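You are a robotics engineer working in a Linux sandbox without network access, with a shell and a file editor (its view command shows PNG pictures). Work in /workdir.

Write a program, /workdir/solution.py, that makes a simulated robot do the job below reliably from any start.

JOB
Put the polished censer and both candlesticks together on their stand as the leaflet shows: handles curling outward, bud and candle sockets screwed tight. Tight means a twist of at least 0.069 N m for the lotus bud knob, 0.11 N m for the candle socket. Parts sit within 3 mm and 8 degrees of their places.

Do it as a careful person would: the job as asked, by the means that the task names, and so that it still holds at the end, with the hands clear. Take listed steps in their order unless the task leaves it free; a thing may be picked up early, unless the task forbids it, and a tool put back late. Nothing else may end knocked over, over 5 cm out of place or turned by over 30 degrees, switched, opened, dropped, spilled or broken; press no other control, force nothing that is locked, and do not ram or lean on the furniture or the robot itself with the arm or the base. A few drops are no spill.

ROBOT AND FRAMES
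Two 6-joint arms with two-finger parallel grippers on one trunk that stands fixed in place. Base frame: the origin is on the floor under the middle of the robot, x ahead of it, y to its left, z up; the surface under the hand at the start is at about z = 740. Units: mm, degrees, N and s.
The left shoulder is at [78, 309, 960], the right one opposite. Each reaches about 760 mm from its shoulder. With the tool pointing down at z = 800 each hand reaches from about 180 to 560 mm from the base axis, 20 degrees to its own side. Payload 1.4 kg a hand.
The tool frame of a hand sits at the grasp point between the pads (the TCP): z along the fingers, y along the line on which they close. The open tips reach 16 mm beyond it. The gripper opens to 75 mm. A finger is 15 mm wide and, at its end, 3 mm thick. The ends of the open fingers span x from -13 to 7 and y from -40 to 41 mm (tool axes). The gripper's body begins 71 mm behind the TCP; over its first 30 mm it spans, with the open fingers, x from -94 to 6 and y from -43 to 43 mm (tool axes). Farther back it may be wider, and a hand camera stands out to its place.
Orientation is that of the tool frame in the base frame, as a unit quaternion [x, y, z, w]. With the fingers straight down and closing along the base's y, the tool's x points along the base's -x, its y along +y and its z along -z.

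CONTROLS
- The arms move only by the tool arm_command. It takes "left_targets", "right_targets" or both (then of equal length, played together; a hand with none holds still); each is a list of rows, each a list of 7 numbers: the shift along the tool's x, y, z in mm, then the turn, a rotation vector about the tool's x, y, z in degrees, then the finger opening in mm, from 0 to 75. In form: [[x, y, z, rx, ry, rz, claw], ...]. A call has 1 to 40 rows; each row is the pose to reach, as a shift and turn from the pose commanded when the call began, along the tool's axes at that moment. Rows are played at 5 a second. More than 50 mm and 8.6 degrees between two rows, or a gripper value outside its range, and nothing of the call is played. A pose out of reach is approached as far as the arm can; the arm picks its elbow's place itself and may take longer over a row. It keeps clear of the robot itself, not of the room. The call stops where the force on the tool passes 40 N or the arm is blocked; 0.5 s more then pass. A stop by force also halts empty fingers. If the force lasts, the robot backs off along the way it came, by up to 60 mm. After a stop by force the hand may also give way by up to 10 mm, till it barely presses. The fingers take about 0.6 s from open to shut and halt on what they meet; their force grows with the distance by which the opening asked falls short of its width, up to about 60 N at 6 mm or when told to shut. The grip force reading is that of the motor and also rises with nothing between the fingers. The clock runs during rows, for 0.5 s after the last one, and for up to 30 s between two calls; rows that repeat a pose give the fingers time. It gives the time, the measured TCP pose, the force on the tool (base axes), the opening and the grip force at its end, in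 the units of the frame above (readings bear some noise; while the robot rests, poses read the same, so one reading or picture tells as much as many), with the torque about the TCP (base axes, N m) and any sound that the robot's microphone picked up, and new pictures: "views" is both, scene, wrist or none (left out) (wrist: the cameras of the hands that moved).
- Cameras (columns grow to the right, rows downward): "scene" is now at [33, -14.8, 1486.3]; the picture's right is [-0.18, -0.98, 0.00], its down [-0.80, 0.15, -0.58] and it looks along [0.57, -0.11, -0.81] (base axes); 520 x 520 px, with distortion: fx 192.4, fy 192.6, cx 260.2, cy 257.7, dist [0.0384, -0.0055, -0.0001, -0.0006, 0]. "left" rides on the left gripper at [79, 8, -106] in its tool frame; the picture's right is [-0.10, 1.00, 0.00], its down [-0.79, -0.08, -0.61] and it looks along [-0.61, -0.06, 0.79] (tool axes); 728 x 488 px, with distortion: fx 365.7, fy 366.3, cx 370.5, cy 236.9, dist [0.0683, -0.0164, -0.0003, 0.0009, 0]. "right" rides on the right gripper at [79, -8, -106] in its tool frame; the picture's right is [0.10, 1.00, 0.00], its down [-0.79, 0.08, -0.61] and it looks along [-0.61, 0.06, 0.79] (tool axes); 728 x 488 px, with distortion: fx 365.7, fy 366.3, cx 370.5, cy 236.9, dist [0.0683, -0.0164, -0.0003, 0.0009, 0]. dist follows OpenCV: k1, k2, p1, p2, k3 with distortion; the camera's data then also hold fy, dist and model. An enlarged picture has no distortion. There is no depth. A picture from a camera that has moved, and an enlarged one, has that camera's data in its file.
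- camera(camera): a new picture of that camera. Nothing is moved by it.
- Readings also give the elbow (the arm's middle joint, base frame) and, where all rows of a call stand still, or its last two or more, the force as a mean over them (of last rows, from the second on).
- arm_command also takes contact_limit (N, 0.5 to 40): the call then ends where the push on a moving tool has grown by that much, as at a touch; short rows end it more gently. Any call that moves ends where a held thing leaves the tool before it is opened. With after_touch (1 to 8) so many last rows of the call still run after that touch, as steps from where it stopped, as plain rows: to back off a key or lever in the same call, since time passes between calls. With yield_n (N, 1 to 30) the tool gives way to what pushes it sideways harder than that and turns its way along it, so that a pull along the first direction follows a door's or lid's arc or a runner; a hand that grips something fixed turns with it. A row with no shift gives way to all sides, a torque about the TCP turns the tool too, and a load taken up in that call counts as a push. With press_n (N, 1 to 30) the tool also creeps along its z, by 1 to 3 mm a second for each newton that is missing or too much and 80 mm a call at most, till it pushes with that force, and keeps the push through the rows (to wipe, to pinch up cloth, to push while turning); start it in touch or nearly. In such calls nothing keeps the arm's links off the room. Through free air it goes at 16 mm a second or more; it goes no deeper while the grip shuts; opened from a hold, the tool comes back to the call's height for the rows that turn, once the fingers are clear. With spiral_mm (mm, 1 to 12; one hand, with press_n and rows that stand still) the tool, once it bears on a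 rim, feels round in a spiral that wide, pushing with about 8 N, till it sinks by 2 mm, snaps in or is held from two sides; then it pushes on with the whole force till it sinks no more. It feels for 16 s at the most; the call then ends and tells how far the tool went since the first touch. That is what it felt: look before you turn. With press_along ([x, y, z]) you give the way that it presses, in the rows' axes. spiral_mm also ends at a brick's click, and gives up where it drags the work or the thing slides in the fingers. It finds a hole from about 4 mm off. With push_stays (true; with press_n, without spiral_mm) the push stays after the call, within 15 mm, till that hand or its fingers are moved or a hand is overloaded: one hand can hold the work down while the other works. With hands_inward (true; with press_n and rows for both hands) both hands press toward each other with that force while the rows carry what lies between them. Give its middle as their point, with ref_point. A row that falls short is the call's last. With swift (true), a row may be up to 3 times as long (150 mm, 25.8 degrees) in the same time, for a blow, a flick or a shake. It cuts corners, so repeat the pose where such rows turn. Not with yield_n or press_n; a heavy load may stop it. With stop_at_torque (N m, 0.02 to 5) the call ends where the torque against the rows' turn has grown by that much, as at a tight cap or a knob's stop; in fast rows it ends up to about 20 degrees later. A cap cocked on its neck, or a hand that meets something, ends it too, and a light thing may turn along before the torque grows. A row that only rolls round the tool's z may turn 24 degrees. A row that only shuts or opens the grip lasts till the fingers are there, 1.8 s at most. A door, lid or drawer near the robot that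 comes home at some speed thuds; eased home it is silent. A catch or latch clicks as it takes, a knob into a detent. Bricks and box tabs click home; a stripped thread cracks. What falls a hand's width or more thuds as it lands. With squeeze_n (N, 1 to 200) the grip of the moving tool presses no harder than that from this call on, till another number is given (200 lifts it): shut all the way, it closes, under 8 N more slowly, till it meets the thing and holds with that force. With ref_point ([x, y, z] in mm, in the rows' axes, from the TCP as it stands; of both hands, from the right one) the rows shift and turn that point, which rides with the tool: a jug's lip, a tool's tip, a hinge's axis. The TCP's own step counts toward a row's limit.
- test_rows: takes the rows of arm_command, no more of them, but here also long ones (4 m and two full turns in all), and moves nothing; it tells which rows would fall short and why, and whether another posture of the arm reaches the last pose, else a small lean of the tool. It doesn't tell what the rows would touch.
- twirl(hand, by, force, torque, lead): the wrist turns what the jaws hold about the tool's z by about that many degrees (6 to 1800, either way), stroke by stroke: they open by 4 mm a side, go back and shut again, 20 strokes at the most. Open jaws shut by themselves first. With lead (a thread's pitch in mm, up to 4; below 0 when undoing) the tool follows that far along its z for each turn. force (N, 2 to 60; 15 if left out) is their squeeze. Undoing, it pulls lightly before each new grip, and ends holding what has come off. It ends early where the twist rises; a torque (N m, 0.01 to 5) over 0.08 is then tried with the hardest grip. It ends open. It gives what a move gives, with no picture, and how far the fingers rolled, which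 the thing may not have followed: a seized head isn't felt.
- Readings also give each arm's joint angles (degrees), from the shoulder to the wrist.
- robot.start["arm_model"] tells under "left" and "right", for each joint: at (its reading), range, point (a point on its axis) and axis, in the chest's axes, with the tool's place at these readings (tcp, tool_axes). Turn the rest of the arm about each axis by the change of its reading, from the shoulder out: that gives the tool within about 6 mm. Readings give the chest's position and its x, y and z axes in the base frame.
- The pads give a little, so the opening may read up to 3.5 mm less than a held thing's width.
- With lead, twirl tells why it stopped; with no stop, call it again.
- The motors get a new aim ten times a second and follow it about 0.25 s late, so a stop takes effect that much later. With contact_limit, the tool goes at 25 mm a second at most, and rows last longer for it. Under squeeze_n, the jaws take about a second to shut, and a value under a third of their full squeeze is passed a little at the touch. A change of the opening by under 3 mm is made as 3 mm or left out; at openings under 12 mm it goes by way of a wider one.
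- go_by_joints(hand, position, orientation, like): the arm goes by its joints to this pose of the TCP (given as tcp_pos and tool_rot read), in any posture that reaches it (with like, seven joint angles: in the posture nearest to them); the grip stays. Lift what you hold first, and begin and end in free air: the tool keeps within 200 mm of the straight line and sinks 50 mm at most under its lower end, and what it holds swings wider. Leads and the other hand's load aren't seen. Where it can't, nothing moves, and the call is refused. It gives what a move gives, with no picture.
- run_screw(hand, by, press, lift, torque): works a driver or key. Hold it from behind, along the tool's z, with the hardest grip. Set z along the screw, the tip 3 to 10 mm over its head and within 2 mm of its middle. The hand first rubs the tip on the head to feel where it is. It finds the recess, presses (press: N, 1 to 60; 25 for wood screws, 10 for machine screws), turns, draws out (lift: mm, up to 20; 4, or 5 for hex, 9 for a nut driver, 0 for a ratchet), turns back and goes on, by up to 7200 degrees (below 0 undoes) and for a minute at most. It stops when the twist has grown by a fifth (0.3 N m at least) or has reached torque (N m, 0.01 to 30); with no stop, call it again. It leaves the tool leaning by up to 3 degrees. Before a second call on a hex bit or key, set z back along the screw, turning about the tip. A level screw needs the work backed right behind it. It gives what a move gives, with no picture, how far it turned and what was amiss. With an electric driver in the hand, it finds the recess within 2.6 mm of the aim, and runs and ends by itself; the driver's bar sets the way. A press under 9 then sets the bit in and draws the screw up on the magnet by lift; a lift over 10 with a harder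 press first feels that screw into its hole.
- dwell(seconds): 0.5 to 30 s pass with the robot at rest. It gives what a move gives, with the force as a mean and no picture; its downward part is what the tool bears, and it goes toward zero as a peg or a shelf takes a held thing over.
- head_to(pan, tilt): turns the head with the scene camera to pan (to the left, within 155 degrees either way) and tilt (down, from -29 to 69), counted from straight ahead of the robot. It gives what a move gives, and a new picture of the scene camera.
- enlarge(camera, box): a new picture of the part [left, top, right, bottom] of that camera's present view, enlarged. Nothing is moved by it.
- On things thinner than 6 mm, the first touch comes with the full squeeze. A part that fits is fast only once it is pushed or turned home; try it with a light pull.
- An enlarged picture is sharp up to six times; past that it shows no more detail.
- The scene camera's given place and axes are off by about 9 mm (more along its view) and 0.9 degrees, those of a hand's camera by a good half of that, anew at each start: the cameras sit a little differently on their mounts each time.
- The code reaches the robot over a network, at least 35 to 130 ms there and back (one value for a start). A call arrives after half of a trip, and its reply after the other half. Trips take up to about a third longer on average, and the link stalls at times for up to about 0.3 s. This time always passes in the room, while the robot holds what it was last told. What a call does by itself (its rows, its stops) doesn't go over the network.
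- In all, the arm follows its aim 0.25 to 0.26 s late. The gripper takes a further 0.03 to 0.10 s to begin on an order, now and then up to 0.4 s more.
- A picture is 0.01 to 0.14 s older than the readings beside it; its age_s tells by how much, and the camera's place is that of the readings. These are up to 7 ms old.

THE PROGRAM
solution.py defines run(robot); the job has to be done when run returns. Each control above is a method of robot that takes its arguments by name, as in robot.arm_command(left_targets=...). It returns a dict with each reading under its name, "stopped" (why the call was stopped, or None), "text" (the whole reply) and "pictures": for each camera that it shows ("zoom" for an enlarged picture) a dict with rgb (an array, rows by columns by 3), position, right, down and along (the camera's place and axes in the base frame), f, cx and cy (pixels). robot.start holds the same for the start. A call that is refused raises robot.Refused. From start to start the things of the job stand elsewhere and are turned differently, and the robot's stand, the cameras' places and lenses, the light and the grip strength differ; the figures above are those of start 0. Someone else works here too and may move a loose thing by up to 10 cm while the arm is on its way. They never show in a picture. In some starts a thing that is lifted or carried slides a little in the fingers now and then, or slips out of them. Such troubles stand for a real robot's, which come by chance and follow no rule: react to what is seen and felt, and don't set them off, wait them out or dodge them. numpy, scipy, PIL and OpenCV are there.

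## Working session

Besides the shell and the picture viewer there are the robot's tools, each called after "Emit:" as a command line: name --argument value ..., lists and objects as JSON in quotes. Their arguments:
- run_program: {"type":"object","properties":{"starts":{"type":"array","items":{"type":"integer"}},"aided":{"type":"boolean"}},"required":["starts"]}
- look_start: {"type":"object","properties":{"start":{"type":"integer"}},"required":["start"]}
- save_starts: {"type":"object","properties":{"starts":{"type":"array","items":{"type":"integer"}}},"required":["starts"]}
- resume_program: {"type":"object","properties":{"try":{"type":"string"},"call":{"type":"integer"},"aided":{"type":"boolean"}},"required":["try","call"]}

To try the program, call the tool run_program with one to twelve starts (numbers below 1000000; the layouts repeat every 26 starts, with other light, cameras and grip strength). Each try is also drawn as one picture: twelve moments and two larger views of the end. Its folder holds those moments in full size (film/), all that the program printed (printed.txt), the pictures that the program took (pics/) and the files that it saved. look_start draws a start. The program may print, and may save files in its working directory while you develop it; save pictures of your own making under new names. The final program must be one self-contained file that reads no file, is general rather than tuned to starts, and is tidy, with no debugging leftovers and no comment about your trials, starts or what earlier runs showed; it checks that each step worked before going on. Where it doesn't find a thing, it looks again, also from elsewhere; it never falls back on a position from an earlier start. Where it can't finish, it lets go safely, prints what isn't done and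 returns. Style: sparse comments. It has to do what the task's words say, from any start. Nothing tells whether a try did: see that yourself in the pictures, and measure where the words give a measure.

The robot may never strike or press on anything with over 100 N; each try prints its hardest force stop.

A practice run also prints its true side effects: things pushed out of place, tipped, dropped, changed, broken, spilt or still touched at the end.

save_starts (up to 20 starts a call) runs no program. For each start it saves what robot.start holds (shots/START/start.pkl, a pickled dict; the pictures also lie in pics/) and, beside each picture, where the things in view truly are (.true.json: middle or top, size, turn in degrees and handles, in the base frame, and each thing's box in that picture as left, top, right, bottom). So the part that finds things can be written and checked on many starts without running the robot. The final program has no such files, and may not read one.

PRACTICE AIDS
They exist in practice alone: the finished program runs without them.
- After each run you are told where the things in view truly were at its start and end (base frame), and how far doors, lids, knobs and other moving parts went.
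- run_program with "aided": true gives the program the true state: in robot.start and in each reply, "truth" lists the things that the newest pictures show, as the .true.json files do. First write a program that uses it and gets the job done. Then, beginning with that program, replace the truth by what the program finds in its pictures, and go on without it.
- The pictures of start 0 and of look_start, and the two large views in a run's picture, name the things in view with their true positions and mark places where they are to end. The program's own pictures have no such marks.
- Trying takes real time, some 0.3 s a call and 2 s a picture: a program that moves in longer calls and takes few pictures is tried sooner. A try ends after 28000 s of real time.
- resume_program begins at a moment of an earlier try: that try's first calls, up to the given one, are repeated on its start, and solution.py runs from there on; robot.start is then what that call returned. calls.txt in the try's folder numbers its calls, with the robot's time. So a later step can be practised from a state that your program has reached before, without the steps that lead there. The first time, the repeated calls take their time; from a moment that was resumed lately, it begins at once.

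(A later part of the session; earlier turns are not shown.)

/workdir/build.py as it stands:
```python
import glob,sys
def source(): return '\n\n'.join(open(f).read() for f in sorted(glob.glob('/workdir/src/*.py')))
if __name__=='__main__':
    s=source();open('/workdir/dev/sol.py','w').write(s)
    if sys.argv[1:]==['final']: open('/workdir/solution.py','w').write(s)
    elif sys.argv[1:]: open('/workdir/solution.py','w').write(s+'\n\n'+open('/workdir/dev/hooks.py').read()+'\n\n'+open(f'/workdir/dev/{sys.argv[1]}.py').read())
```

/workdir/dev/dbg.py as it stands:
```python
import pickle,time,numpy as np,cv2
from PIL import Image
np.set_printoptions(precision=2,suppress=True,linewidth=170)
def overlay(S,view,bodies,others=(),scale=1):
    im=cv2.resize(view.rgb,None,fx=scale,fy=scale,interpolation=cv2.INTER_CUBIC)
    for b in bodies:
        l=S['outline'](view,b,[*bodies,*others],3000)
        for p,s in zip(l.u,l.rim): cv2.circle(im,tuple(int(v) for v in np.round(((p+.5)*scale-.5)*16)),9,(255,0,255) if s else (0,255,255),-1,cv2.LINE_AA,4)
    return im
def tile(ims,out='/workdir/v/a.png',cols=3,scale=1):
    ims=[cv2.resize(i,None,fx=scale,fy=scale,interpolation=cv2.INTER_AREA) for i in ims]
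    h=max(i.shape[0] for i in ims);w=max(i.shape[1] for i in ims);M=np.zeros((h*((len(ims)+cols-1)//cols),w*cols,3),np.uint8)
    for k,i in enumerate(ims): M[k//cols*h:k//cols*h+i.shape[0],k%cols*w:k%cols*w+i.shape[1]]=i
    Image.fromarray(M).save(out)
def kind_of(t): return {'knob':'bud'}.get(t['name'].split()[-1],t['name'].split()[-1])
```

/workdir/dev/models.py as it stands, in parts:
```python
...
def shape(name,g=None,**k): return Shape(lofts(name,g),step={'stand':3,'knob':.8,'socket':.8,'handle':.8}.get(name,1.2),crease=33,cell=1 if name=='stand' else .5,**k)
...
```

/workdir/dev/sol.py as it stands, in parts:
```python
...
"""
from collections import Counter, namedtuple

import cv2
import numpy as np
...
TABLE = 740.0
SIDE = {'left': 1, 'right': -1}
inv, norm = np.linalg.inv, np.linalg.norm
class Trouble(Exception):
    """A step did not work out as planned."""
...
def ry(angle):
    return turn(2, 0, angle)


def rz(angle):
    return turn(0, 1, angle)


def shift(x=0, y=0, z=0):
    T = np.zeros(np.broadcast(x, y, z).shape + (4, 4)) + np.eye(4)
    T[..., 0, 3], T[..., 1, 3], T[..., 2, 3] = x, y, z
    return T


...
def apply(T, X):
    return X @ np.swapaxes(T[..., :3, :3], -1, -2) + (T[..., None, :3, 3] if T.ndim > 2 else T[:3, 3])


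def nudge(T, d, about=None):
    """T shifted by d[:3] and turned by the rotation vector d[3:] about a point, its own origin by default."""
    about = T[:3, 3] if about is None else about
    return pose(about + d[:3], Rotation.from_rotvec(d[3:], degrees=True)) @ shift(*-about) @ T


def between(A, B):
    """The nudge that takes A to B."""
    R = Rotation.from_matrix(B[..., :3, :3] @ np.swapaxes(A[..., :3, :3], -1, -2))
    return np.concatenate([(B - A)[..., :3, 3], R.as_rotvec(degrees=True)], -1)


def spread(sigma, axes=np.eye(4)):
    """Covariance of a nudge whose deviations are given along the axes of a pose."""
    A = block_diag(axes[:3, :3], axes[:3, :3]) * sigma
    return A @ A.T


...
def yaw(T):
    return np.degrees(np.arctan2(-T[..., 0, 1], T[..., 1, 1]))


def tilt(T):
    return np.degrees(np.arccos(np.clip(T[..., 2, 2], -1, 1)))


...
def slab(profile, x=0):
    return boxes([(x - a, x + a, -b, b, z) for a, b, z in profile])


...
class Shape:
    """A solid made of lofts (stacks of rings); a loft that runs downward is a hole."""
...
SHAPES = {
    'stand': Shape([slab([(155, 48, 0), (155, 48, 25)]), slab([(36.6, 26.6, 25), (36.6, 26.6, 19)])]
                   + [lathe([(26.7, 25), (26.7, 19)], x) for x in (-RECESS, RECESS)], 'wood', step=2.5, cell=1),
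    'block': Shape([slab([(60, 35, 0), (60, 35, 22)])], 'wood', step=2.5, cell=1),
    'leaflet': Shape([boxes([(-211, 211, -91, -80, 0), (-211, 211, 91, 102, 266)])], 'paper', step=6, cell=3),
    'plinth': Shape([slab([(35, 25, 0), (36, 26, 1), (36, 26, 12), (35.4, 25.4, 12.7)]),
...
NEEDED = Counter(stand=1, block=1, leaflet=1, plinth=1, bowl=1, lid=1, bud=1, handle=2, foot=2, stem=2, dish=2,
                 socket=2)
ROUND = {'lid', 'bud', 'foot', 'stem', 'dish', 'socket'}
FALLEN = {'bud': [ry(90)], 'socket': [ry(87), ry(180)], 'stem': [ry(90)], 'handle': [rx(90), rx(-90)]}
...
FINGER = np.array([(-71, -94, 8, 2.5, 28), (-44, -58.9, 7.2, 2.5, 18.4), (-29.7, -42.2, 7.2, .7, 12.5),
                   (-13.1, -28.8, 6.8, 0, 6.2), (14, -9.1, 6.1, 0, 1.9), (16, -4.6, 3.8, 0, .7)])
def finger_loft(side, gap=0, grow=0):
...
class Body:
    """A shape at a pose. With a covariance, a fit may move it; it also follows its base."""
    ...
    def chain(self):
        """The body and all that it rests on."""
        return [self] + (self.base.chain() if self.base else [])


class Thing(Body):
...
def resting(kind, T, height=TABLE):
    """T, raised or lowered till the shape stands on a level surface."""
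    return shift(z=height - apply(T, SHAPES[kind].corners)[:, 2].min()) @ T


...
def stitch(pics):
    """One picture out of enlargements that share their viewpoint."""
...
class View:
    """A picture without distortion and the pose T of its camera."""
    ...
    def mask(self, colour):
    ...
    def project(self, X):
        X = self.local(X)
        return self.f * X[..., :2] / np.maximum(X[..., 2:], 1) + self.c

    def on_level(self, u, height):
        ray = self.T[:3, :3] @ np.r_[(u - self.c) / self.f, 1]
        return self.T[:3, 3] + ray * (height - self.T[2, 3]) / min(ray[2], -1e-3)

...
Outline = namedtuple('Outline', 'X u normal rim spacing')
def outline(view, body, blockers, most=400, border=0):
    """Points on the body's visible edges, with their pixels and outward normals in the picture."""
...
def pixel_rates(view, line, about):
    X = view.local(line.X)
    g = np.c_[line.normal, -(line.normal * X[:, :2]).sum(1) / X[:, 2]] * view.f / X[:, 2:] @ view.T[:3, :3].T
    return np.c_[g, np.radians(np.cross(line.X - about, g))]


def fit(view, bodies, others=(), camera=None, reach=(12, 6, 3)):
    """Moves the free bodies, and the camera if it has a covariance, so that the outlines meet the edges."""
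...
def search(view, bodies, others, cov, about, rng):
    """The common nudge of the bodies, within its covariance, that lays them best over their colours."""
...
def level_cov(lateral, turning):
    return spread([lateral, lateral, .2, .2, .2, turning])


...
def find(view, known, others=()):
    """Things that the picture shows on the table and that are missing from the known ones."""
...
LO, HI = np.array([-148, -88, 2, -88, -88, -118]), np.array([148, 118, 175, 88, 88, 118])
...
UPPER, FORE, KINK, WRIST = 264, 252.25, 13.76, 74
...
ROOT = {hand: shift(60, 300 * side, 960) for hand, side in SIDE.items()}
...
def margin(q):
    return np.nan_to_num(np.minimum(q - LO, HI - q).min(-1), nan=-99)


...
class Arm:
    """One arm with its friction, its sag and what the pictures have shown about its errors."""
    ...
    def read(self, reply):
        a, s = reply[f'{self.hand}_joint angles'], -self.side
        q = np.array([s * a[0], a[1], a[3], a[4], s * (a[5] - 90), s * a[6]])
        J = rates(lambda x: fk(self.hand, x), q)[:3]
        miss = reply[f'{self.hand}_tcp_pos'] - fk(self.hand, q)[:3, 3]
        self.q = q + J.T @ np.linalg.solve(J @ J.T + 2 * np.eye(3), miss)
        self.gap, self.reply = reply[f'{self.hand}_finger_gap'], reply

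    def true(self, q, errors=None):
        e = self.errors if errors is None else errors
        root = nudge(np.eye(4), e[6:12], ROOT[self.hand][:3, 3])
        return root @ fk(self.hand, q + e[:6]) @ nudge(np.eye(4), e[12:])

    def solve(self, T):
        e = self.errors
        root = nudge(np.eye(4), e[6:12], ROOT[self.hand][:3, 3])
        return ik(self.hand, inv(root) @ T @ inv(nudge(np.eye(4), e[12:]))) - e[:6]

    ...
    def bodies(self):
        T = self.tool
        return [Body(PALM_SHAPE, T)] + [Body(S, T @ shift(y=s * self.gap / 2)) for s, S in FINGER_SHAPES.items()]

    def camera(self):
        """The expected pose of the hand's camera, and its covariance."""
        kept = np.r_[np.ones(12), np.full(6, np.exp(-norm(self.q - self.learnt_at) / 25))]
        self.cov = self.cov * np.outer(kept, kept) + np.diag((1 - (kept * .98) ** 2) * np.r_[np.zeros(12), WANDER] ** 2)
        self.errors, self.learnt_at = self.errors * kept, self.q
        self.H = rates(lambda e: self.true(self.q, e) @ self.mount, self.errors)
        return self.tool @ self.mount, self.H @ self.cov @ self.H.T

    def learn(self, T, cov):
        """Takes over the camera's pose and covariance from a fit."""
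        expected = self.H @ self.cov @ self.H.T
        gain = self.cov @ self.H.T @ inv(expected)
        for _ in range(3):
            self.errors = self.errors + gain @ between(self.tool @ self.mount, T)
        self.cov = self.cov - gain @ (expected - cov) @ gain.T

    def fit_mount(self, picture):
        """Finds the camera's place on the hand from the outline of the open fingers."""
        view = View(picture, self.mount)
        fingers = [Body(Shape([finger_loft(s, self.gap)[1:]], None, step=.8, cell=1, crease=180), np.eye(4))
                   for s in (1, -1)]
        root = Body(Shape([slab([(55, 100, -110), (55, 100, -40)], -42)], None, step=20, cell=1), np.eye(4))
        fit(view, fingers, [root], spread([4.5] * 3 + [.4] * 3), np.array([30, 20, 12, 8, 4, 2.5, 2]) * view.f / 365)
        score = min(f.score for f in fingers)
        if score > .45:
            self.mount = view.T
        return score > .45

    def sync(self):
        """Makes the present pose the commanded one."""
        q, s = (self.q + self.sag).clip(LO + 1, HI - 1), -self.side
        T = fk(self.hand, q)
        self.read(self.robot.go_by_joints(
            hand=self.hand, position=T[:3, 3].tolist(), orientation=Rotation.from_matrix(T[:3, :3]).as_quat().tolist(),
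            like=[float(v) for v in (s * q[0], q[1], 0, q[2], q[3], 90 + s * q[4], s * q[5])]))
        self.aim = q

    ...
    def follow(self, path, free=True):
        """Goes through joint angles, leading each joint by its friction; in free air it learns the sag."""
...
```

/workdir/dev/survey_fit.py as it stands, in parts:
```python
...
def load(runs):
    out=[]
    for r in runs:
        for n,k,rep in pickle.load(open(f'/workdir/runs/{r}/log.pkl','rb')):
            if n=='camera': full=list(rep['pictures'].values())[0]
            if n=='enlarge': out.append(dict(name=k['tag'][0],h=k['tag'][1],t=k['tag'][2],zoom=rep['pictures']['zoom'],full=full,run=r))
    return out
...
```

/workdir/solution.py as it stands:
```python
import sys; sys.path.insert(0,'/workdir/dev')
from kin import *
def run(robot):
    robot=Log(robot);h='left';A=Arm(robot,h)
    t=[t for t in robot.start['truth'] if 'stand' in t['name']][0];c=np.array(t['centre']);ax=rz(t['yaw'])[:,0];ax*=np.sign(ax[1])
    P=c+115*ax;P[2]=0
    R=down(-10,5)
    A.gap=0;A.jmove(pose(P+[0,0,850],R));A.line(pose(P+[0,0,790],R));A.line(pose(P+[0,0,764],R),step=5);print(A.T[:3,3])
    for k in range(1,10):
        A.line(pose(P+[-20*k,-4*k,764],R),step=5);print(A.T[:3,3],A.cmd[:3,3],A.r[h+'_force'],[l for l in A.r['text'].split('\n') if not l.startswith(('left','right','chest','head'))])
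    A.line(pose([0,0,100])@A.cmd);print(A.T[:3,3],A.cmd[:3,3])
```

View /workdir/v/a.png

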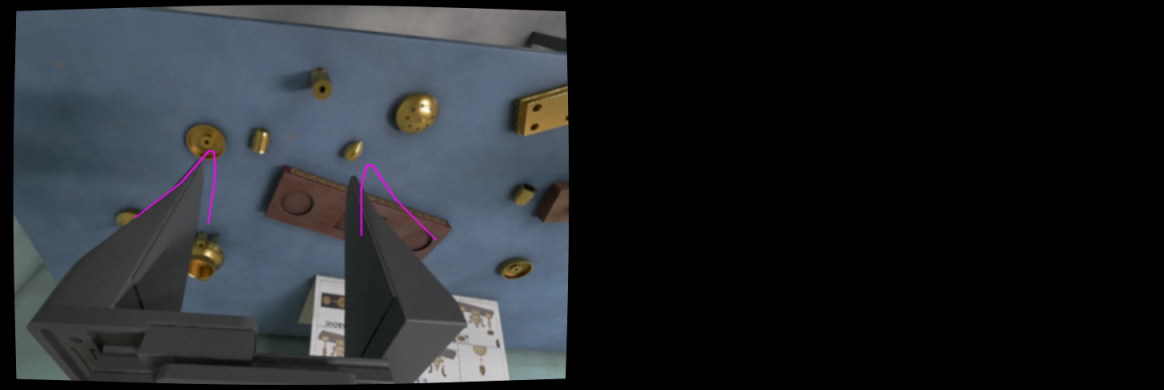

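```bash
cd /workdir; python - <<'E'
s=open('src/d_arm.py').read()
a=s.index("    def fit_mount(");b=s.index("    def sync(")
s=s[:a]+'''    def fit_mount(self, picture):
        """Finds the camera's place on the hand from the outline of the open fingers."""
        view, found = View(picture), []
        fingers = [Body(Shape([finger_loft(s, self.gap)[1:]], None, step=.8, cell=1, crease=180), np.eye(4))
                   for s in (1, -1)]
        root = Body(Shape([slab([(55, 100, -110), (55, 100, -40)], -42)], None, step=20, cell=1), np.eye(4))
        for x, y in product((-7, 0, 7), repeat=2):
            view.T = self.mount @ shift(x, y)
            fit(view, fingers, [root], spread([4.5] * 3 + [.3] * 3), np.array([18, 10, 6, 4, 2.5, 2]) * view.f / 365)
            found.append((min(f.score for f in fingers), view.T))
        score, T = max(found, key=lambda pair: pair[0])
        if score > .5:
            self.mount = T
        return score > .5

'''+s[b:]
open('src/d_arm.py','w').write(s)
s=open('src/a_base.py').read()
s=s.replace("from collections import Counter, namedtuple\n","from collections import Counter, namedtuple\nfrom itertools import product\n")
open('src/a_base.py','w').write(s)
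E
cat > src/e_world.py <<'E'
# ---------------------------------------------------------------- the work place

def finger_hull():
    z = np.r_[16, 14:-51:-4.]
    back = np.interp(z, [-50, -38, -13, 14, 16], [-95, -59, -29, -9.1, -4.6])
    front, outer = (np.interp(z, FINGER[:, 0], FINGER[:, i]) for i in (2, 4))
    grow = .06 * (16 - z)
    sides = np.full_like(z, 3.5), np.maximum(outer + 2 + grow, 4)
    return np.concatenate([np.c_[x, y, z] for x in (back - grow, (back + front) / 2, front + grow) for y in sides])


def box_hull(*spans):
    X = np.stack(np.meshgrid(*[np.linspace(a, b, int((b - a) / 22) + 2) for a, b in spans]), -1).reshape(-1, 3)
    return X[((X == X.min(0)) | (X == X.max(0))).any(1)]


FINGER_HULL = finger_hull()
HAND_HULL = np.r_[box_hull((-97, 8), (-50, 50), (-101, -71)), box_hull((-84, -4), (-40, 40), (-210, -120)),
                  box_hull((62, 95), (-22, 22), (-122, -92)), box_hull((10, 50), (-15, 15), (-130, -110))]


class Relief:
    """The height of whatever stands on the table."""
    CELL, CORNER, SIZE = 2, np.array([-200, -1000]), np.array([700, 1000])

    def __init__(self, things):
        height = np.full(self.SIZE, TABLE, np.float32)
        for thing in things:
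            X = apply(thing.T, thing.shape.skin)
            if thing.kind == 'leaflet':
                X = np.concatenate([X + d for d in product((-10, -6, 6, 10), (-10, -6, 6, 10), [10])])
            np.maximum.at(height, self.cells(X), X[:, 2])
        self.fine = cv2.dilate(height, np.ones((3, 3)))
        self.coarse = cv2.dilate(height, cv2.getStructuringElement(cv2.MORPH_ELLIPSE, (15, 15)))

    def cells(self, X):
        at = ((X[..., :2] - self.CORNER) / self.CELL).astype(np.int32).clip(0, self.SIZE - 1)
        return at[..., 0], at[..., 1]

    def above(self, X, height):
        return (X[..., 2] - height[self.cells(X)]).min(-1)

    def room(self, tools, gap):
        """The clearance under the fingers and under the rest of the hand."""
        X = FINGER_HULL + [0, gap / 2, 0]
        return (self.above(apply(tools, np.r_[X, X * [1, -1, 1]]), self.fine),
                self.above(apply(tools, HAND_HULL), self.coarse))


def parked(arm):
    return np.array([62. * arm.side, 0, 105, 70, 0, 0])


class Bench:
    """The things on the table, and the two arms that look at them and move among them."""

    def __init__(self, robot):
        self.robot, self.things, self.rng = robot, [], np.random.default_rng(0)
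        self.arms = [Arm(robot, hand) for hand in SIDE]
        self.scene_error, self.top = None, None

    def all(self, kind):
        return [t for t in self.things if t.kind == kind]

    def relief(self, without=()):
        return Relief([t for t in self.things if t not in without and all(t is not a.held for a in self.arms)])

    def on_top(self, X, border):
        return all(cv2.pointPolygonTest(self.top, (float(x), float(y)), True) > border for x, y in X[:, :2])

    def carry(self, thing, T):
        """Puts a thing at T, together with all that rests on it."""
        change = T @ inv(thing.T)
        for other in self.things:
            if thing in other.chain():
                other.T = change @ other.T

    def forget(self, thing):
        self.things = [t for t in self.things if thing not in t.chain()]

    # ------------------------------------------------------------ moving

    def travel(self, arm, goal):
        """Goes to these joint angles over everything on the table."""
        for other in self.arms:
            if other is not arm and norm(other.q - parked(other)) > 10:
                self.swing(other, parked(other))
        self.swing(arm, goal)

    def swing(self, arm, goal):
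        relief = self.relief()
        X = FINGER_HULL + [0, arm.gap / 2, 0]
        X = np.r_[X, X * [1, -1, 1], HAND_HULL]
        if arm.held:
            X = np.r_[X, apply(arm.grip, arm.held.shape.rough)]
        near = norm(between(arm.tool, arm.true(goal)) * [1, 1, 0, 2, 2, 2]) < 25
        for level in range(760, 1200, 15):
            via = []
            for q in arm.q, goal:
                rise = max(0, level - apply(arm.true(q), X)[:, 2].min())
                high = arm.solve(shift(z=rise) @ arm.true(q))
                if margin(high) < 0 or high[2] < min(q[2], 30) - .1:
                    high = (q + np.array([0, -1, 0, 1, 0, 0]) * rise / 7).clip(LO + 2, HI - 2)
                via.append(high)
            if near or relief.above(apply(arm.true(np.linspace(*via, 60)), X), relief.coarse).min() > 22:
                break
        corners = np.array([arm.q, *via, goal])
        steps = between(arm.true(corners[:-1]), arm.true(corners[1:]))
        effort = np.max([norm(steps[:, :3], axis=1) / 32, norm(steps[:, 3:], axis=1) / 6.5,
                         abs(np.diff(corners, axis=0)).max(1) / 6.5], 0) * [1.6, 1, 1.6] + 1e-3
        at = np.r_[0, np.cumsum(effort)]
        n = int(at[-1]) + 4
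        pace = np.cumsum(np.minimum(np.minimum(np.arange(n) + 1, n - np.arange(n)), 4) ** 1.5)
        arm.follow(np.array([np.interp(pace / pace[-1] * at[-1], at, joint) for joint in corners.T]).T)
        if abs(arm.q - goal).max() > 5:
            arm.sync()
            raise Trouble(f'the {arm.hand} arm did not get to its goal')

    def slide(self, arm, T, step=8, free=True):
        """Moves the tool along a straight line, slowing down at its end."""
        start = arm.tool
        d = between(start, T)
        n = int(max(norm(d[:3]), 2 * norm(d[3:])) / step * 1.5) + 2
        path = arm.solve(np.array([nudge(start, d * u) for u in 1 - np.linspace(1, 0, n + 1)[1:] ** 1.6]))
        if margin(path).min() < 0:
            raise Trouble(f'the {arm.hand} arm cannot reach that far')
        arm.follow(path, free)

    def withdraw(self, arm, rise):
        try:
            self.slide(arm, shift(z=rise) @ arm.tool, 12)
        except Trouble:
            up = np.array([0, -1, 0, 1, 0, 0]) * rise / 7
            arm.follow(np.linspace(arm.q, (arm.q + up).clip(LO + 1, HI - 1), int(rise / 10) + 3)[1:])

    # ------------------------------------------------------------ looking

    def scene_view(self, pan=0, tilt_down=55):
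        whole = View(self.robot.head_to(pan=pan, tilt=tilt_down)['pictures']['scene'])
        u = whole.project(np.array([(x, y, TABLE) for x in (170, 930) for y in (-620, 620)]))
        lo, hi = np.maximum(u.min(0), 0), np.minimum(u.max(0), whole.size)
        cuts = [np.linspace(a, b, int((b - a) / whole.f / .5) + 2) for a, b in zip(lo, hi)]
        boxes_ = [[max(x0 - 3, 0), max(y0 - 3, 0), x1 + 3, y1 + 3] for (x0, x1), (y0, y1) in
                  product(*[zip(c, c[1:]) for c in cuts])]
        return View(stitch([self.robot.enlarge(camera='scene', box=[min(int(v), 520) for v in box])['pictures']['zoom']
                            for box in boxes_]))

    def survey(self, pan=0):
        """Checks the known things with the scene camera and looks for the missing ones."""
        for arm in self.arms:
            if norm(arm.q - parked(arm)) > 10:
                self.swing(arm, parked(arm))
        view = self.scene_view(pan)
        given = view.T
        if self.scene_error is None:
            self.things = find(view, [])
            cov, scatter = spread([6, 6, 9, .9, .9, .9]), 15
        else:
            view.T, cov, scatter = given @ self.scene_error, spread([2, 2, 2, .2, .2, .2]), 2
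        known = [t for t in self.things if t.kind != 'leaflet']
        for thing in known:
            thing.cov = None if thing.base else level_cov(scatter, 3)
        fit(view, known, self.all('leaflet'), cov, (8, 4, 3, 3))
        self.scene_error = inv(given) @ view.T
        for thing in known:
            if thing.seen > 30 and not present(thing):
                self.forget(thing)
        self.things += find(view, self.things)
        blue = cv2.morphologyEx(view.mask('table'), cv2.MORPH_OPEN, np.ones((25, 25)))
        corners = [view.on_level(u, TABLE)[:2] for u in cv2.convexHull(cv2.findNonZero(blue))[:, 0]]
        self.top = np.array(corners, np.float32)
        return view

    def look(self, arm, focus=None):
        """Takes a picture, enlarged around the focus points if given, and fits the camera and the things to it."""
        T, cov = arm.camera()
        if focus is None:
            view = View(self.robot.camera(camera=arm.hand)['pictures'][arm.hand], T)
        else:
            view = View(self.robot.enlarge(camera=arm.hand, box=box_around(T, focus))['pictures']['zoom'], T)
        hand = arm.bodies()
        if arm.held:
            arm.held.T = arm.tool @ arm.grip
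            hand.append(arm.held)
        things = [t for t in self.things if t is not arm.held and t.kind != 'leaflet']
        for thing in things:
            thing.score = thing.seen = 0
        things = [t for t in things if len(outline(view, t, [], 20, view.f * .1).u)]
        if not things:
            return view
        ahead = np.array([T[:3, 3] + 200 * T[:3, 2]])
        doubt = max(np.sqrt(J @ cov @ J)[0, 0] if False else np.sqrt((J @ cov @ J.T)[0, 0]) for J in
                    (pixel_rates(view, Outline(ahead, None, np.array([n]), None, None), T[:3, 3]) for n in np.eye(2)))
        doubt *= 365 / view.f
        if doubt > 5:
            view.T = nudge(T, search(view, things, hand, cov, T[:3, 3], self.rng))
        before = {t: t.T for t in things}
        for thing in things:
            thing.cov = level_cov(*PLAY.get(thing.kind, (.25, 1)) if thing.base else (1.3, 1.2))
        for body in hand:
            body.T = view.T @ inv(T) @ body.T
        cov = fit(view, things, hand + self.all('leaflet'), cov, np.array([14, 8, 4, 2.5, 2]) * (view.f / 365) ** .8)
        view.trusted = sum(t.seen * (t.score - .36) for t in things) > 20
        for thing in things:
            if not (view.trusted and (thing.base or present(thing))):
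                thing.T = before[thing]
        if view.trusted:
            arm.learn(view.T, cov)
        view.T = arm.tool @ arm.mount
        return view

    def look_at_held(self, arm, view, sigma):
        """Fits the held thing to the picture; sigma is how far it may have moved in the fingers."""
        thing, tool = arm.held, arm.tool
        thing.T = tool @ arm.grip
        stand_in = Body(thing.shape, thing.T)
        pivot = np.eye(6)
        pivot[:3, 3:] = np.radians(np.cross(thing.T[:3, 3] - apply(tool, PAD), np.eye(3)))
        stand_in.cov = pivot @ spread(sigma, tool) @ pivot.T
        others = [t for t in self.things if t is not thing] + arm.bodies()
        fit(view, [stand_in], others, reach=np.array([16, 9, 5, 3, 2]) * (view.f / 365) ** .8)
        thing.score, thing.seen, thing.contrast = stand_in.score, stand_in.seen, stand_in.contrast
        if thing.score > .3:
            thing.T, arm.grip = stand_in.T, inv(tool) @ stand_in.T
        return thing.score > .3

    def calibrate(self, arm):
        """Looks at the table from several postures till the arm's errors are known."""
        centre = np.median([t.centre for t in self.things], 0) - ROOT[arm.hand][:3, 3]
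        toward, mounted, good = np.degrees(np.arctan2(centre[1], centre[0])), False, 0
        relief = self.relief()
        for swing, reach, height, heading, lean in ((0, 240, 940, 0, 0), (12, 330, 910, -35, 8), (-8, 330, 900, 40, 8),
                                                    (5, 400, 890, 0, 22), (25, 260, 920, -20, 0),
                                                    (-20, 260, 930, 20, -5), (0, 200, 980, 0, -8)):
            T = shift(*ROOT[arm.hand][:2, 3]) @ rz(toward + swing * arm.side) @ shift(reach, 0, height)
            T = T @ rz(heading * arm.side) @ ry(180 - lean)
            if margin(arm.solve(T)) > 2 and min(relief.room(T, 75)) > 40:
                self.travel(arm, arm.solve(T))
                if not mounted:
                    mounted = arm.fit_mount(self.robot.enlarge(camera=arm.hand, box=[170, 130, 560, 390])['pictures']['zoom'])
                good += mounted and self.look(arm).trusted
                if good == 4:
                    break
        if good < 2:
            raise Trouble(f'the {arm.hand} arm could not be calibrated')


PAD = np.array([-2.5, 0, 9])
PLAY = {'plinth': (.3, .6), 'bowl': (.5, 1.2), 'lid': (.4, 1), 'foot': (.45, 1), 'handle': (.6, 3)}


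def present(thing):
    return thing.score + .5 * thing.contrast > .55


def box_around(camera, X):
    X = apply(inv(camera), X)
    u = 366 * X[:, :2] / X[:, 2:] + [367, 240]
    half = np.maximum(np.ptp(u, axis=0) / 2 + 25, [110, 75]).clip(0, [364, 244])
    mid = ((u.min(0) + u.max(0)) / 2).clip(half, [728, 488] - half)
    return [int(v) for v in (*(mid - half), *(mid + half))]
E
python - <<'E'
s=open('/workdir/src/e_world.py').read()
s=s.replace("""        doubt = max(np.sqrt(J @ cov @ J)[0, 0] if False else np.sqrt((J @ cov @ J.T)[0, 0]) for J in
                    (pixel_rates(view, Outline(ahead, None, np.array([n]), None, None), T[:3, 3]) for n in np.eye(2)))
        doubt *= 365 / view.f
        if doubt > 5:
""","""        J = pixel_rates(view, Outline(ahead[[0, 0]], None, np.eye(2), None, None), T[:3, 3])
        if np.sqrt(np.diag(J @ cov @ J.T).max()) > view.f / 70:
""")
s=s.replace("""        if not things:
            return view
""","""        view.trusted = False
        if not things:
            return view
""")
open('/workdir/src/e_world.py','w').write(s)
E
python build.py; cd dev; cat > t_cal.py <<'E'
from sol import *
from dbg import *
import sys,types,sol
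M=pickle.load(open('mosaics.pkl','rb'));ims=[]
for s in (3,9,10,14):
    log=pickle.load(open(f'../runs/016_start{s}/log.pkl','rb'))
    robot=types.SimpleNamespace(start=log[0][2]);B=Bench(robot)
    B.scene_view=lambda pan:View(M[s][0]);B.swing=lambda *a:0;B.survey()
    for A in B.arms:
        h=A.hand
        z=[r['pictures']['zoom'] for n,k,r in log if n=='enlarge' and k['camera']==h][0]
        print(s,h,A.fit_mount(z));msg=''
        for n,k,r in log:
            if n=='arm_command' and k['tag'] and k['tag'][:2]==('cal',h):
                A.read(r);robot.camera=lambda camera:r
                T0=A.tool;t=time.time();v=B.look(A);t=time.time()-t
                sc=sum(b.score*b.seen for b in B.things if b.kind!='leaflet')/max(1,sum(b.seen for b in B.things if b.kind!='leaflet'))
                msg+=f" {'' if v.trusted else '!'}{sc:.2f}/{norm(between(T0,A.tool)[:3]):.1f}"
        print(msg,'\n',A.errors[:12],f'{t:.2f}s')
E
OPENBLAS_NUM_THREADS=1 python t_cal.py
```

```text
3 left True
 !0.10/0.0 !0.10/0.0 !0.09/0.0 !0.11/0.0 !0.08/0.0 !0.11/0.0 !0.04/0.0 !0.11/0.0 !0.17/0.0 !0.11/0.0 !0.16/0.0 !0.21/0.0 !0.06/0.0 !0.07/0.0 !0.08/0.0 !0.12/0.0 !0.10/0.0 !0.09/0.0 !0.15/0.0 !0.08/0.0 !0.07/0.0 !0.09/0.0 !0.07/0.0 !0.04/0.0 !0.08/0.0 !0.04/0.0 !0.07/0.0 !0.04/0.0 !0.06/0.0 !0.07/0.0 
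 [0. 0. 0. 0. 0. 0. 0. 0. 0. 0. 0. 0.] 0.50s
3 right True
 !0.10/0.0 !0.14/0.0 !0.06/0.0 !0.11/0.0 !0.07/0.0 !0.11/0.0 !0.07/0.0 !0.14/0.0 !0.31/0.0 !0.14/0.0 !0.12/0.0 !0.11/0.0 !0.14/0.0 !0.18/0.0 !0.10/0.0 !0.10/0.0 !0.12/0.0 !0.09/0.0 !0.09/0.0 !0.12/0.0 !0.13/0.0 !0.18/0.0 !0.11/0.0 !0.14/0.0 !0.11/0.0 !0.17/0.0 !0.09/0.0 !0.12/0.0 !0.08/0.0 !0.12/0.0 
 [0. 0. 0. 0. 0. 0. 0. 0. 0. 0. 0. 0.] 0.27s
9 left True
 !0.08/0.0 !0.07/0.0 !0.09/0.0 !0.08/0.0 !0.04/0.0 !0.07/0.0 !0.06/0.0 !0.10/0.0 !0.05/0.0 !0.11/0.0 !0.11/0.0 !0.08/0.0 !0.08/0.0 !0.06/0.0 !0.06/0.0 !0.08/0.0 !0.09/0.0 !0.08/0.0 !0.05/0.0 !0.07/0.0 !0.06/0.0 !0.07/0.0 !0.07/0.0 !0.09/0.0 !0.05/0.0 !0.08/0.0 !0.05/0.0 !0.09/0.0 !0.08/0.0 !0.05/0.0 
 [0. 0. 0. 0. 0. 0. 0. 0. 0. 0. 0. 0.] 0.30s
9 right True
 !0.15/0.0 !0.19/0.0 !0.08/0.0 !0.08/0.0 !0.02/0.0 !0.11/0.0 !0.09/0.0 !0.17/0.0 !0.13/0.0 !0.22/0.0 !0.14/0.0 !0.21/0.0 !0.08/0.0 !0.12/0.0 !0.09/0.0 !0.13/0.0 !0.09/0.0 !0.09/0.0 !0.09/0.0 !0.10/0.0 !0.09/0.0 !0.14/0.0 !0.24/0.0 !0.08/0.0 !0.11/0.0 !0.05/0.0 !0.09/0.0 !0.07/0.0 !0.21/0.0 !0.14/0.0 
 [0. 0. 0. 0. 0. 0. 0. 0. 0. 0. 0. 0.] 0.32s
10 left True
 !0.12/0.0 !0.06/0.0 !0.16/0.0 !0.35/0.0 !0.06/0.0 !0.05/0.0 !0.12/0.0 !0.19/0.0 !0.19/0.0 !0.13/0.0 !0.08/0.0 !0.20/0.0 !0.17/0.0 !0.11/0.0 !0.13/0.0 !0.15/0.0 !0.21/0.0 !0.10/0.0 !0.12/0.0 !0.17/0.0 !0.19/0.0 !0.11/0.0 !0.13/0.0 !0.16/0.0 !0.17/0.0 !0.13/0.0 0.44/8.4 !0.13/0.0 !0.21/0.0 !0.24/0.0 
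 [ 0.22 -0.18 -0.17  1.27  0.45 -0.86  9.39 -3.29  2.45 -0.04 -0.11  0.06] 0.31s
10 right True
 !0.33/0.0 !0.25/0.0 !0.36/0.0 !0.26/0.0 !0.11/0.0 !0.11/0.0 !0.15/0.0 !0.13/0.0 !0.16/0.0 !0.15/0.0 !0.22/0.0 !0.07/0.0 0.75/6.9 0.71/2.7 0.72/2.8 0.72/1.2 0.67/2.5 0.70/1.5 0.69/1.3 !0.42/0.8 0.68/0.4 0.69/1.6 0.71/1.5 0.71/1.2 0.73/0.3 0.69/1.7 0.66/3.0 0.65/1.4 0.76/0.5 0.76/0.4 
 [ 0.93  0.33  0.91  1.83  0.7  -2.45 22.13 -3.65  1.48  0.33 -0.48  0.28] 0.08s
14 left True
 !0.10/0.0 !0.08/0.0 !0.07/0.0 !0.07/0.0 !0.12/0.0 !0.07/0.0 !0.08/0.0 !0.09/0.0 !0.07/0.0 !0.10/0.0 !0.05/0.0 !0.07/0.0 !0.07/0.0 !0.09/0.0 !0.09/0.0 !0.08/0.0 !0.13/0.0 !0.10/0.0 !0.09/0.0 !0.05/0.0 !0.07/0.0 !0.04/0.0 !0.08/0.0 !0.11/0.0 !0.11/0.0 !0.10/0.0 !0.07/0.0 !0.08/0.0 !0.11/0.0 !0.09/0.0 
 [0. 0. 0. 0. 0. 0. 0. 0. 0. 0. 0. 0.] 0.33s
14 right True
 !0.09/0.0 !0.07/0.0 !0.27/0.0 0.50/7.4 !0.21/0.0 !0.04/0.0 !0.06/0.0 !0.11/0.0 !0.20/0.0 !0.13/0.0 !0.20/0.0 !0.08/0.0 !0.19/0.0 !0.13/0.0 !0.11/0.0 !0.02/0.0 !0.11/0.0 !0.09/0.0 !0.16/0.0 !0.04/0.0 0.42/3.1 !0.15/0.1 !0.16/0.0 !0.03/0.0 !0.11/0.0 !0.16/0.0 0.38/3.7 !0.20/0.7 !0.19/0.1 0.56/4.2 
 [-0.3  -0.36  0.75 -0.78  3.17  1.53 -3.23 16.06 -5.03  0.23 -0.12 -0.06] 0.19s
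```

```bash
cd /workdir; sed -i 's/view.T = nudge(T, search(view, things, hand, cov, T\[:3, 3\], self.rng))/view.T = nudge(T, -search(view, things, hand, cov, T[:3, 3], self.rng))/' src/e_world.py; python build.py; cd dev; OPENBLAS_NUM_THREADS=1 python t_cal.py
```

```text
3 left True
 0.70/14.7 0.71/2.2 0.71/1.9 0.77/2.7 0.75/2.6 0.72/2.4 0.70/1.6 0.74/2.1 0.69/1.2 0.70/0.9 0.65/1.3 0.69/1.1 0.65/0.7 0.69/1.0 0.69/0.3 0.80/1.4 0.74/0.9 0.68/0.6 0.73/0.7 0.73/0.6 0.72/1.2 0.73/0.3 0.73/0.8 0.70/1.8 0.70/1.3 0.68/0.5 0.67/1.8 0.67/2.5 0.73/1.2 0.73/1.5 
 [ -0.53   0.96   0.07   1.21  -3.21  -1.56 -10.18  -7.64   2.23  -0.13  -0.86  -0.14] 0.30s
3 right True
 0.59/15.6 0.64/1.0 0.60/4.5 0.65/3.1 0.67/1.4 0.59/2.0 0.62/0.9 0.59/1.5 0.61/1.9 0.65/2.0 0.72/1.7 0.63/1.4 0.58/1.8 0.62/2.0 0.65/0.9 0.69/1.0 0.67/1.2 0.69/1.0 0.63/0.8 0.71/0.9 0.64/1.3 0.65/2.2 0.62/2.9 0.63/1.7 0.64/2.0 0.64/2.3 0.62/0.9 0.56/0.6 0.67/0.8 0.73/2.1 
 [  0.64   1.25  -0.02   1.25   0.73   1.28  -5.89 -11.75  -0.15  -0.1   -1.32   0.23] 0.17s
9 left True
 0.67/18.9 0.71/6.5 0.73/4.2 0.74/2.5 0.75/1.5 0.72/1.1 0.70/3.5 0.74/1.0 0.76/2.5 0.73/0.7 0.73/1.9 0.68/0.8 0.71/0.8 0.78/1.6 0.77/2.6 0.83/2.8 0.72/1.4 0.73/1.1 0.77/1.6 0.73/2.1 0.78/1.6 0.73/0.7 0.74/1.4 0.73/1.7 0.76/0.9 0.70/0.7 0.72/1.5 0.65/1.7 0.76/1.9 0.73/1.3 
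 [ 0.39  0.37  0.23  2.99  2.19  0.81 -4.8   9.18  0.1   0.42 -0.43  0.18] 0.22s
9 right True
 0.65/17.9 0.75/4.0 0.69/3.7 0.74/1.2 0.69/0.6 0.69/1.1 0.69/1.0 0.69/2.1 0.70/1.9 0.74/0.5 0.73/1.9 0.78/0.7 0.68/1.6 0.77/0.7 0.69/0.5 0.71/2.0 0.78/1.3 0.71/0.9 0.75/0.8 0.73/1.6 0.69/0.2 0.73/0.8 0.71/0.4 0.66/1.4 0.76/1.2 0.71/0.6 0.72/1.7 0.71/1.4 0.81/0.7 0.72/1.0 
 [  0.28   1.12   0.33  -0.29   1.08   0.38 -18.26   5.15   3.39   0.12  -0.97   0.14] 0.19s
10 left True
 0.74/5.9 0.70/6.2 0.75/6.9 0.72/1.2 0.66/1.3 0.61/0.2 0.70/1.7 0.71/1.7 0.76/1.6 0.61/0.7 0.69/0.6 0.73/0.7 0.64/1.3 0.67/1.4 0.64/1.4 0.73/1.0 0.73/1.2 0.66/1.0 0.70/0.5 0.69/0.9 0.68/0.9 0.68/3.4 0.68/0.7 0.66/1.1 0.69/1.7 0.73/2.5 0.71/2.4 0.63/0.8 0.72/0.7 0.71/1.5 
 [ 0.58  0.82 -0.64 -0.46  1.14 -2.53  1.26  2.7  -0.27  0.01 -0.74  0.16] 0.15s
10 right True
 0.65/12.6 0.64/1.6 0.69/4.2 0.72/2.7 0.65/1.3 0.78/5.5 0.71/0.9 0.68/1.9 0.74/1.2 0.69/2.4 0.71/1.9 0.73/1.0 0.76/1.9 0.76/1.1 0.72/0.9 0.72/1.5 0.66/1.6 0.70/1.6 0.69/1.8 !0.43/1.0 0.68/0.5 0.69/1.2 0.71/1.5 0.70/1.0 0.73/0.4 0.69/1.6 0.66/3.0 0.65/1.6 0.76/0.4 0.76/0.2 
 [ 0.76  0.49  0.47  2.36  0.69 -2.48 22.49 -2.88 -0.33  0.26 -0.65  0.28] 0.09s
14 left True
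 0.69/19.3 0.69/3.3 0.67/2.0 0.70/7.3 0.70/0.9 !0.18/0.5 0.68/2.5 0.65/1.6 0.78/1.8 0.80/0.8 0.68/0.8 0.51/1.0 0.71/1.6 0.67/1.9 0.66/1.2 0.69/1.8 0.75/1.6 0.68/0.9 0.72/0.6 0.70/1.3 0.74/2.3 0.69/0.8 0.70/1.9 0.75/1.4 0.67/1.4 0.72/1.6 0.74/2.0 0.78/1.5 0.67/0.8 0.78/2.6 
 [ -0.72   0.97  -1.96  -5.47  -1.8   -0.85 -12.05   6.62   1.17   0.41  -0.28  -0.14] 0.18s
14 right True
 0.77/18.3 0.71/14.0 0.76/1.8 0.77/3.0 0.67/2.2 0.73/2.3 0.70/1.8 0.72/1.0 0.74/1.6 0.78/0.5 0.76/1.4 0.78/2.0 0.77/2.3 0.75/1.7 0.72/1.3 0.62/2.0 0.70/0.7 0.76/1.6 0.73/2.9 0.70/0.8 0.76/1.7 0.72/1.2 0.72/1.9 0.72/2.3 0.70/2.0 0.66/1.2 0.76/0.8 0.72/1.2 0.66/1.9 0.72/1.1 
 [ 0.2   0.26 -0.05  3.41  0.42 -1.98 34.51  2.35 -3.57  0.31 -0.55  0.04] 0.16s
```

```bash
cd /workdir
cat > src/f_plan.py <<'E'
# ---------------------------------------------------------------- choosing grasps

# For each part: how low the fingertips reach on it, and its width for each heading of the hand.
GRASPS = {'plinth': (14.5, {0: 48, 90: 66}), 'bowl': (58.5, dict.fromkeys(range(0, 180, 15), 54)), 'lid': (7, {0: 56}),
          'bud': (3.5, {0: 20}), 'handle': (22, {0: 6, 180: 6}), 'foot': (42, {0: 6}), 'stem': (22, {0: 24}),
          'dish': (3.5, {0: 56}), 'socket': (8, {0: 23})}
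SCREWED = {'bud': .069, 'socket': .11}
FINGERTIP = np.array([(6.1, 0, 14), (3.8, 0, 16), (-4.6, 0, 16), (-9.1, 0, 14)])
SPARE, STOPOVER = 14, 5


def symmetries(kind, step=15):
    return rz(np.arange(0, 360, step if kind in ROUND else 360 if kind == 'handle' else 180))


@cache
def grasps(kind):
    """Tool poses in the part's frame, by grasp and symmetric copy, and each grasp's width."""
    floor, widths = GRASPS[kind]
    poses = []
    for heading, lean in product(widths, range(-135, 140, 5) if kind in ROUND & set(FALLEN) else range(-35, 55, 5)):
        G = rz(heading) @ ry(180 - lean) @ shift(*-PAD)
        poses.append(shift(z=floor - apply(G, FINGERTIP)[:, 2].min()) @ G)
    return symmetries(kind) @ np.array(poses)[:, None], np.repeat(list(widths.values()), len(poses) // len(widths))


def tool_costs(arm, tools, width, relief, rise):
    """How awkward each tool pose is to reach from above; infinite where it cannot be done."""
    costs = np.full(tools.shape[:-2], np.inf)
    at = np.nonzero((tools[..., 2, 2] < -.6) & (abs(tools[..., 2, 1]) < .3))
    T, width = tools[at], np.broadcast_to(width, costs.shape)[at]
    q = arm.solve(np.array([T, shift(z=rise) @ T]))
    room, bend = margin(q).min(0), np.nan_to_num(q[..., 2]).min(0) - KINK
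    ok = (room > 3) & (bend > 14)
    T, q, width, at = T[ok], q[0, ok], width[ok], tuple(i[ok] for i in at)
    lean = np.degrees(np.arctan2(-T[:, 2, 0], -T[:, 2, 2]))
    cost = ((np.maximum(14 - room[ok], 0) / 6) ** 2 + (np.maximum(50 - bend[ok], 0) / 18) ** 2 + (q[:, 4] / 50) ** 2
            + (q[:, 5] / 110) ** 2 + ((lean - 12) / 30) ** 2 + (T[:, 2, 1] / .2) ** 2)
    if len(T):
        fingers, hand = relief.room(T, np.minimum(width + SPARE, 75))
        wide = relief.room(T, width + SPARE + 10)[0]
        shut = relief.room(T, width)[0]
        cost += (np.maximum(25 - hand, 0) / 12) ** 2 + 2 * (wide < 1.5)
        costs[at] = np.where((np.minimum(fingers, shut) > 1.5) & (hand > 8), cost, np.inf)
    return costs


def headroom(kind, T):
    """How far above its grasp the hand is clear of a part."""
    return 25 if tilt(T) > 45 else SHAPES[kind].hi[2] - GRASPS[kind][0] + 16


def site_costs(bench, kind, T, relief, rise=None):
    """Costs of a part at T by arm, grasp and copy."""
    G, widths = grasps(kind)
    return np.array([tool_costs(arm, T @ G, widths[:, None], relief, rise or headroom(kind, T)) for arm in bench.arms])


def for_turning(costs):
    """Costs of the copies of a grasp as the middle of a stroke."""
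    return np.mean([np.roll(costs, k, -1) for k in range(-2, 3)], 0)


def forgiving(costs):
    """Costs of setting a small part down, which may be done with the part a little aslant."""
    padded = np.pad(costs, [(0, 0)] * (costs.ndim - 1) + [(3, 3)], constant_values=np.inf)
    return np.min([padded[..., 3 + k:3 + k + costs.shape[-1]] + .3 * k * k for k in range(-3, 4)], 0)


def free_places(bench, kind, relief, barred, lying):
    """Poses in which a part could be set down on the table."""
    shape, places = SHAPES[kind], []
    radius = norm(shape.corners[:, :2], axis=1).max() + 12
    disc = radius * np.array([(0, 0, 0)] + [(r * np.cos(a), r * np.sin(a), 0) for r in (.5, 1) for a in np.arange(12) * .52])
    for x, y in product(np.arange(150, 600, 30), np.arange(-540, 541, 30)):
        X = disc + (x, y, TABLE)
        if relief.above(X, relief.coarse) > -1 and bench.on_top(X[:1], radius + 25) and not barred(kind, X[0]):
            places.append(shift(x, y))
    ways = rz(np.arange(0, 360, 30)) @ FALLEN[kind][0] if lying else rz([0] if kind in ROUND else np.arange(0, 180, 30))
    poses = [resting(kind, P @ R @ shift(*-shape.mid)) for P in places for R in ways]
    return [poses[i] for i in bench.rng.permutation(len(poses))[:220]]


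Move = namedtuple('Move', 'cost arm tool width place')


def route(bench, thing, goal, barred, stops=2):
    """The first move of the best way to take a part to a goal, given as costs by arm and grasp.

    Without a goal, any free place on the table will do, upright if possible.
    """
    kind, relief = thing.kind, bench.relief([thing])
    start = site_costs(bench, kind, thing.T, relief)
    G, widths = grasps(kind)

    def move(total, place=None):
        a, g = np.unravel_index(total.argmin(), total.shape)
        return Move(total[a, g], bench.arms[a], G[g, start[a, g].argmin()], widths[g], place)

    take = start.min(-1)
    best = move(take + (np.inf if goal is None else goal))
    if best.cost < STOPOVER + 2 or kind == 'handle' or not stops or np.isinf(take.min()):
        return best
    small = kind in ROUND & set(FALLEN)
    places = free_places(bench, kind, relief, barred, False)
    there = np.array([site_costs(bench, kind, T, relief).min(-1) for T in places]).reshape(-1, *take.shape)
    put = forgiving(there) if small else there
    onward = STOPOVER + (there + (0 if goal is None else goal)).min((1, 2))
    if small and np.isinf((take + put + onward[:, None, None]).min(initial=np.inf)):
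        more = free_places(bench, kind, relief, barred, True)
        lying = np.array([site_costs(bench, kind, T, relief).min(-1) for T in more]).reshape(-1, *take.shape)
        then = (put + onward[:, None, None]).min(0, initial=np.inf)
        places, put = more, lying
        onward = STOPOVER + (lying + then).min((1, 2), initial=50)
    if places:
        totals = take + put + onward[:, None, None]
        i = totals.min((1, 2)).argmin()
        if totals[i].min() < best.cost:
            best = move(totals[i], places[i])
    return best
E
python - <<'E'
s=open('/workdir/src/a_base.py').read()
s=s.replace("from itertools import product\n","from functools import cache\nfrom itertools import product\n")
open('/workdir/src/a_base.py','w').write(s)
s=open('/workdir/src/e_world.py').read()
s=s.replace("""        X = FINGER_HULL + [0, gap / 2, 0]
        return (self.above(apply(tools, np.r_[X, X * [1, -1, 1]]), self.fine),
""","""        X = FINGER_HULL + np.multiply.outer(gap, [[0, .5, 0]])
        return (self.above(apply(tools, np.concatenate([X, X * [1, -1, 1]], -2)), self.fine),
""")
open('/workdir/src/e_world.py','w').write(s)
E
python build.py; cd dev; cat > layouts.py <<'E'
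from sol import *
from dbg import *
import types,glob,json
def bench_of(s):
    st=pickle.load(open(f'/workdir/shots/{s}/start.pkl','rb'));B=Bench(types.SimpleNamespace(start=st))
    tr=[]
    for f in sorted(glob.glob(f'/workdir/shots/{s}/pics/*.true.json')):
        d=json.load(open(f));d=d if isinstance(d,list) else d.get('things',d)
        for t in d:
            if not any(t['name']==u['name'] and norm(np.subtract(t['centre'],u['centre']))<3 for u in tr): tr.append(t)
    for t in tr:
        k=kind_of(t)
        if k not in SHAPES: continue
        R=rz(t['yaw'])
        if k in('bud','socket'): R=rz(t['yaw']+180)@FALLEN[k][0]
        T=shift(*t['centre'])@R@shift(*-SHAPES[k].mid)
        B.things.append(Thing(k,resting(k,T,750 if k=='handle' else TABLE)))
    return B
if __name__=='__main__':
  for s in range(16):
    B=bench_of(s);st=B.all('stand')[0];msg=''
    for t in B.things:
        if t.kind in GRASPS:
            c=site_costs(B,t.kind,t.T,B.relief([t])).min()
            if c>5: msg+=f' {t.kind}{t.centre[:2].round()}:{c:.0f}'
    print(s,'stand',st.centre[:2],round(yaw(st.T)),'missing',list((NEEDED-Counter(t.kind for t in B.things)).elements()),msg)
E
OPENBLAS_NUM_THREADS=1 python layouts.py
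```

```text
0 stand [634. -49.] -97 missing ['block', 'leaflet'] 
1 stand [442.  82.] -89 missing ['leaflet']  bud[641.  85.]:inf
2 stand [455.  53.] -92 missing ['leaflet']  socket[ 670. -216.]:inf
3 stand [ 561. -100.] 74 missing ['leaflet'] 
4 stand [409. -18.] -85 missing ['leaflet'] 
5 stand [ 611. -115.] 85 missing ['leaflet'] 
6 stand [434. 163.] -90 missing ['leaflet', 'handle'] 
7 stand [458. -95.] -135 missing ['block']  handle[802. 107.]:inf handle[759.  70.]:inf socket[751. -54.]:inf
8 stand [426.   5.] -90 missing ['leaflet'] 
9 stand [406.  67.] -80 missing ['leaflet']  bud[570.  63.]:5
10 stand [412. -43.] -88 missing ['leaflet'] 
11 stand [424.  -4.] -90 missing ['leaflet'] 
12 stand [526.   2.] 179 missing ['leaflet']  foot[ 764. -292.]:inf
13 stand [527. -19.] 68 missing ['leaflet'] 
14 stand [435.   0.] -90 missing ['leaflet'] 
15 stand [468.  29.] -51 missing ['leaflet'] 
```

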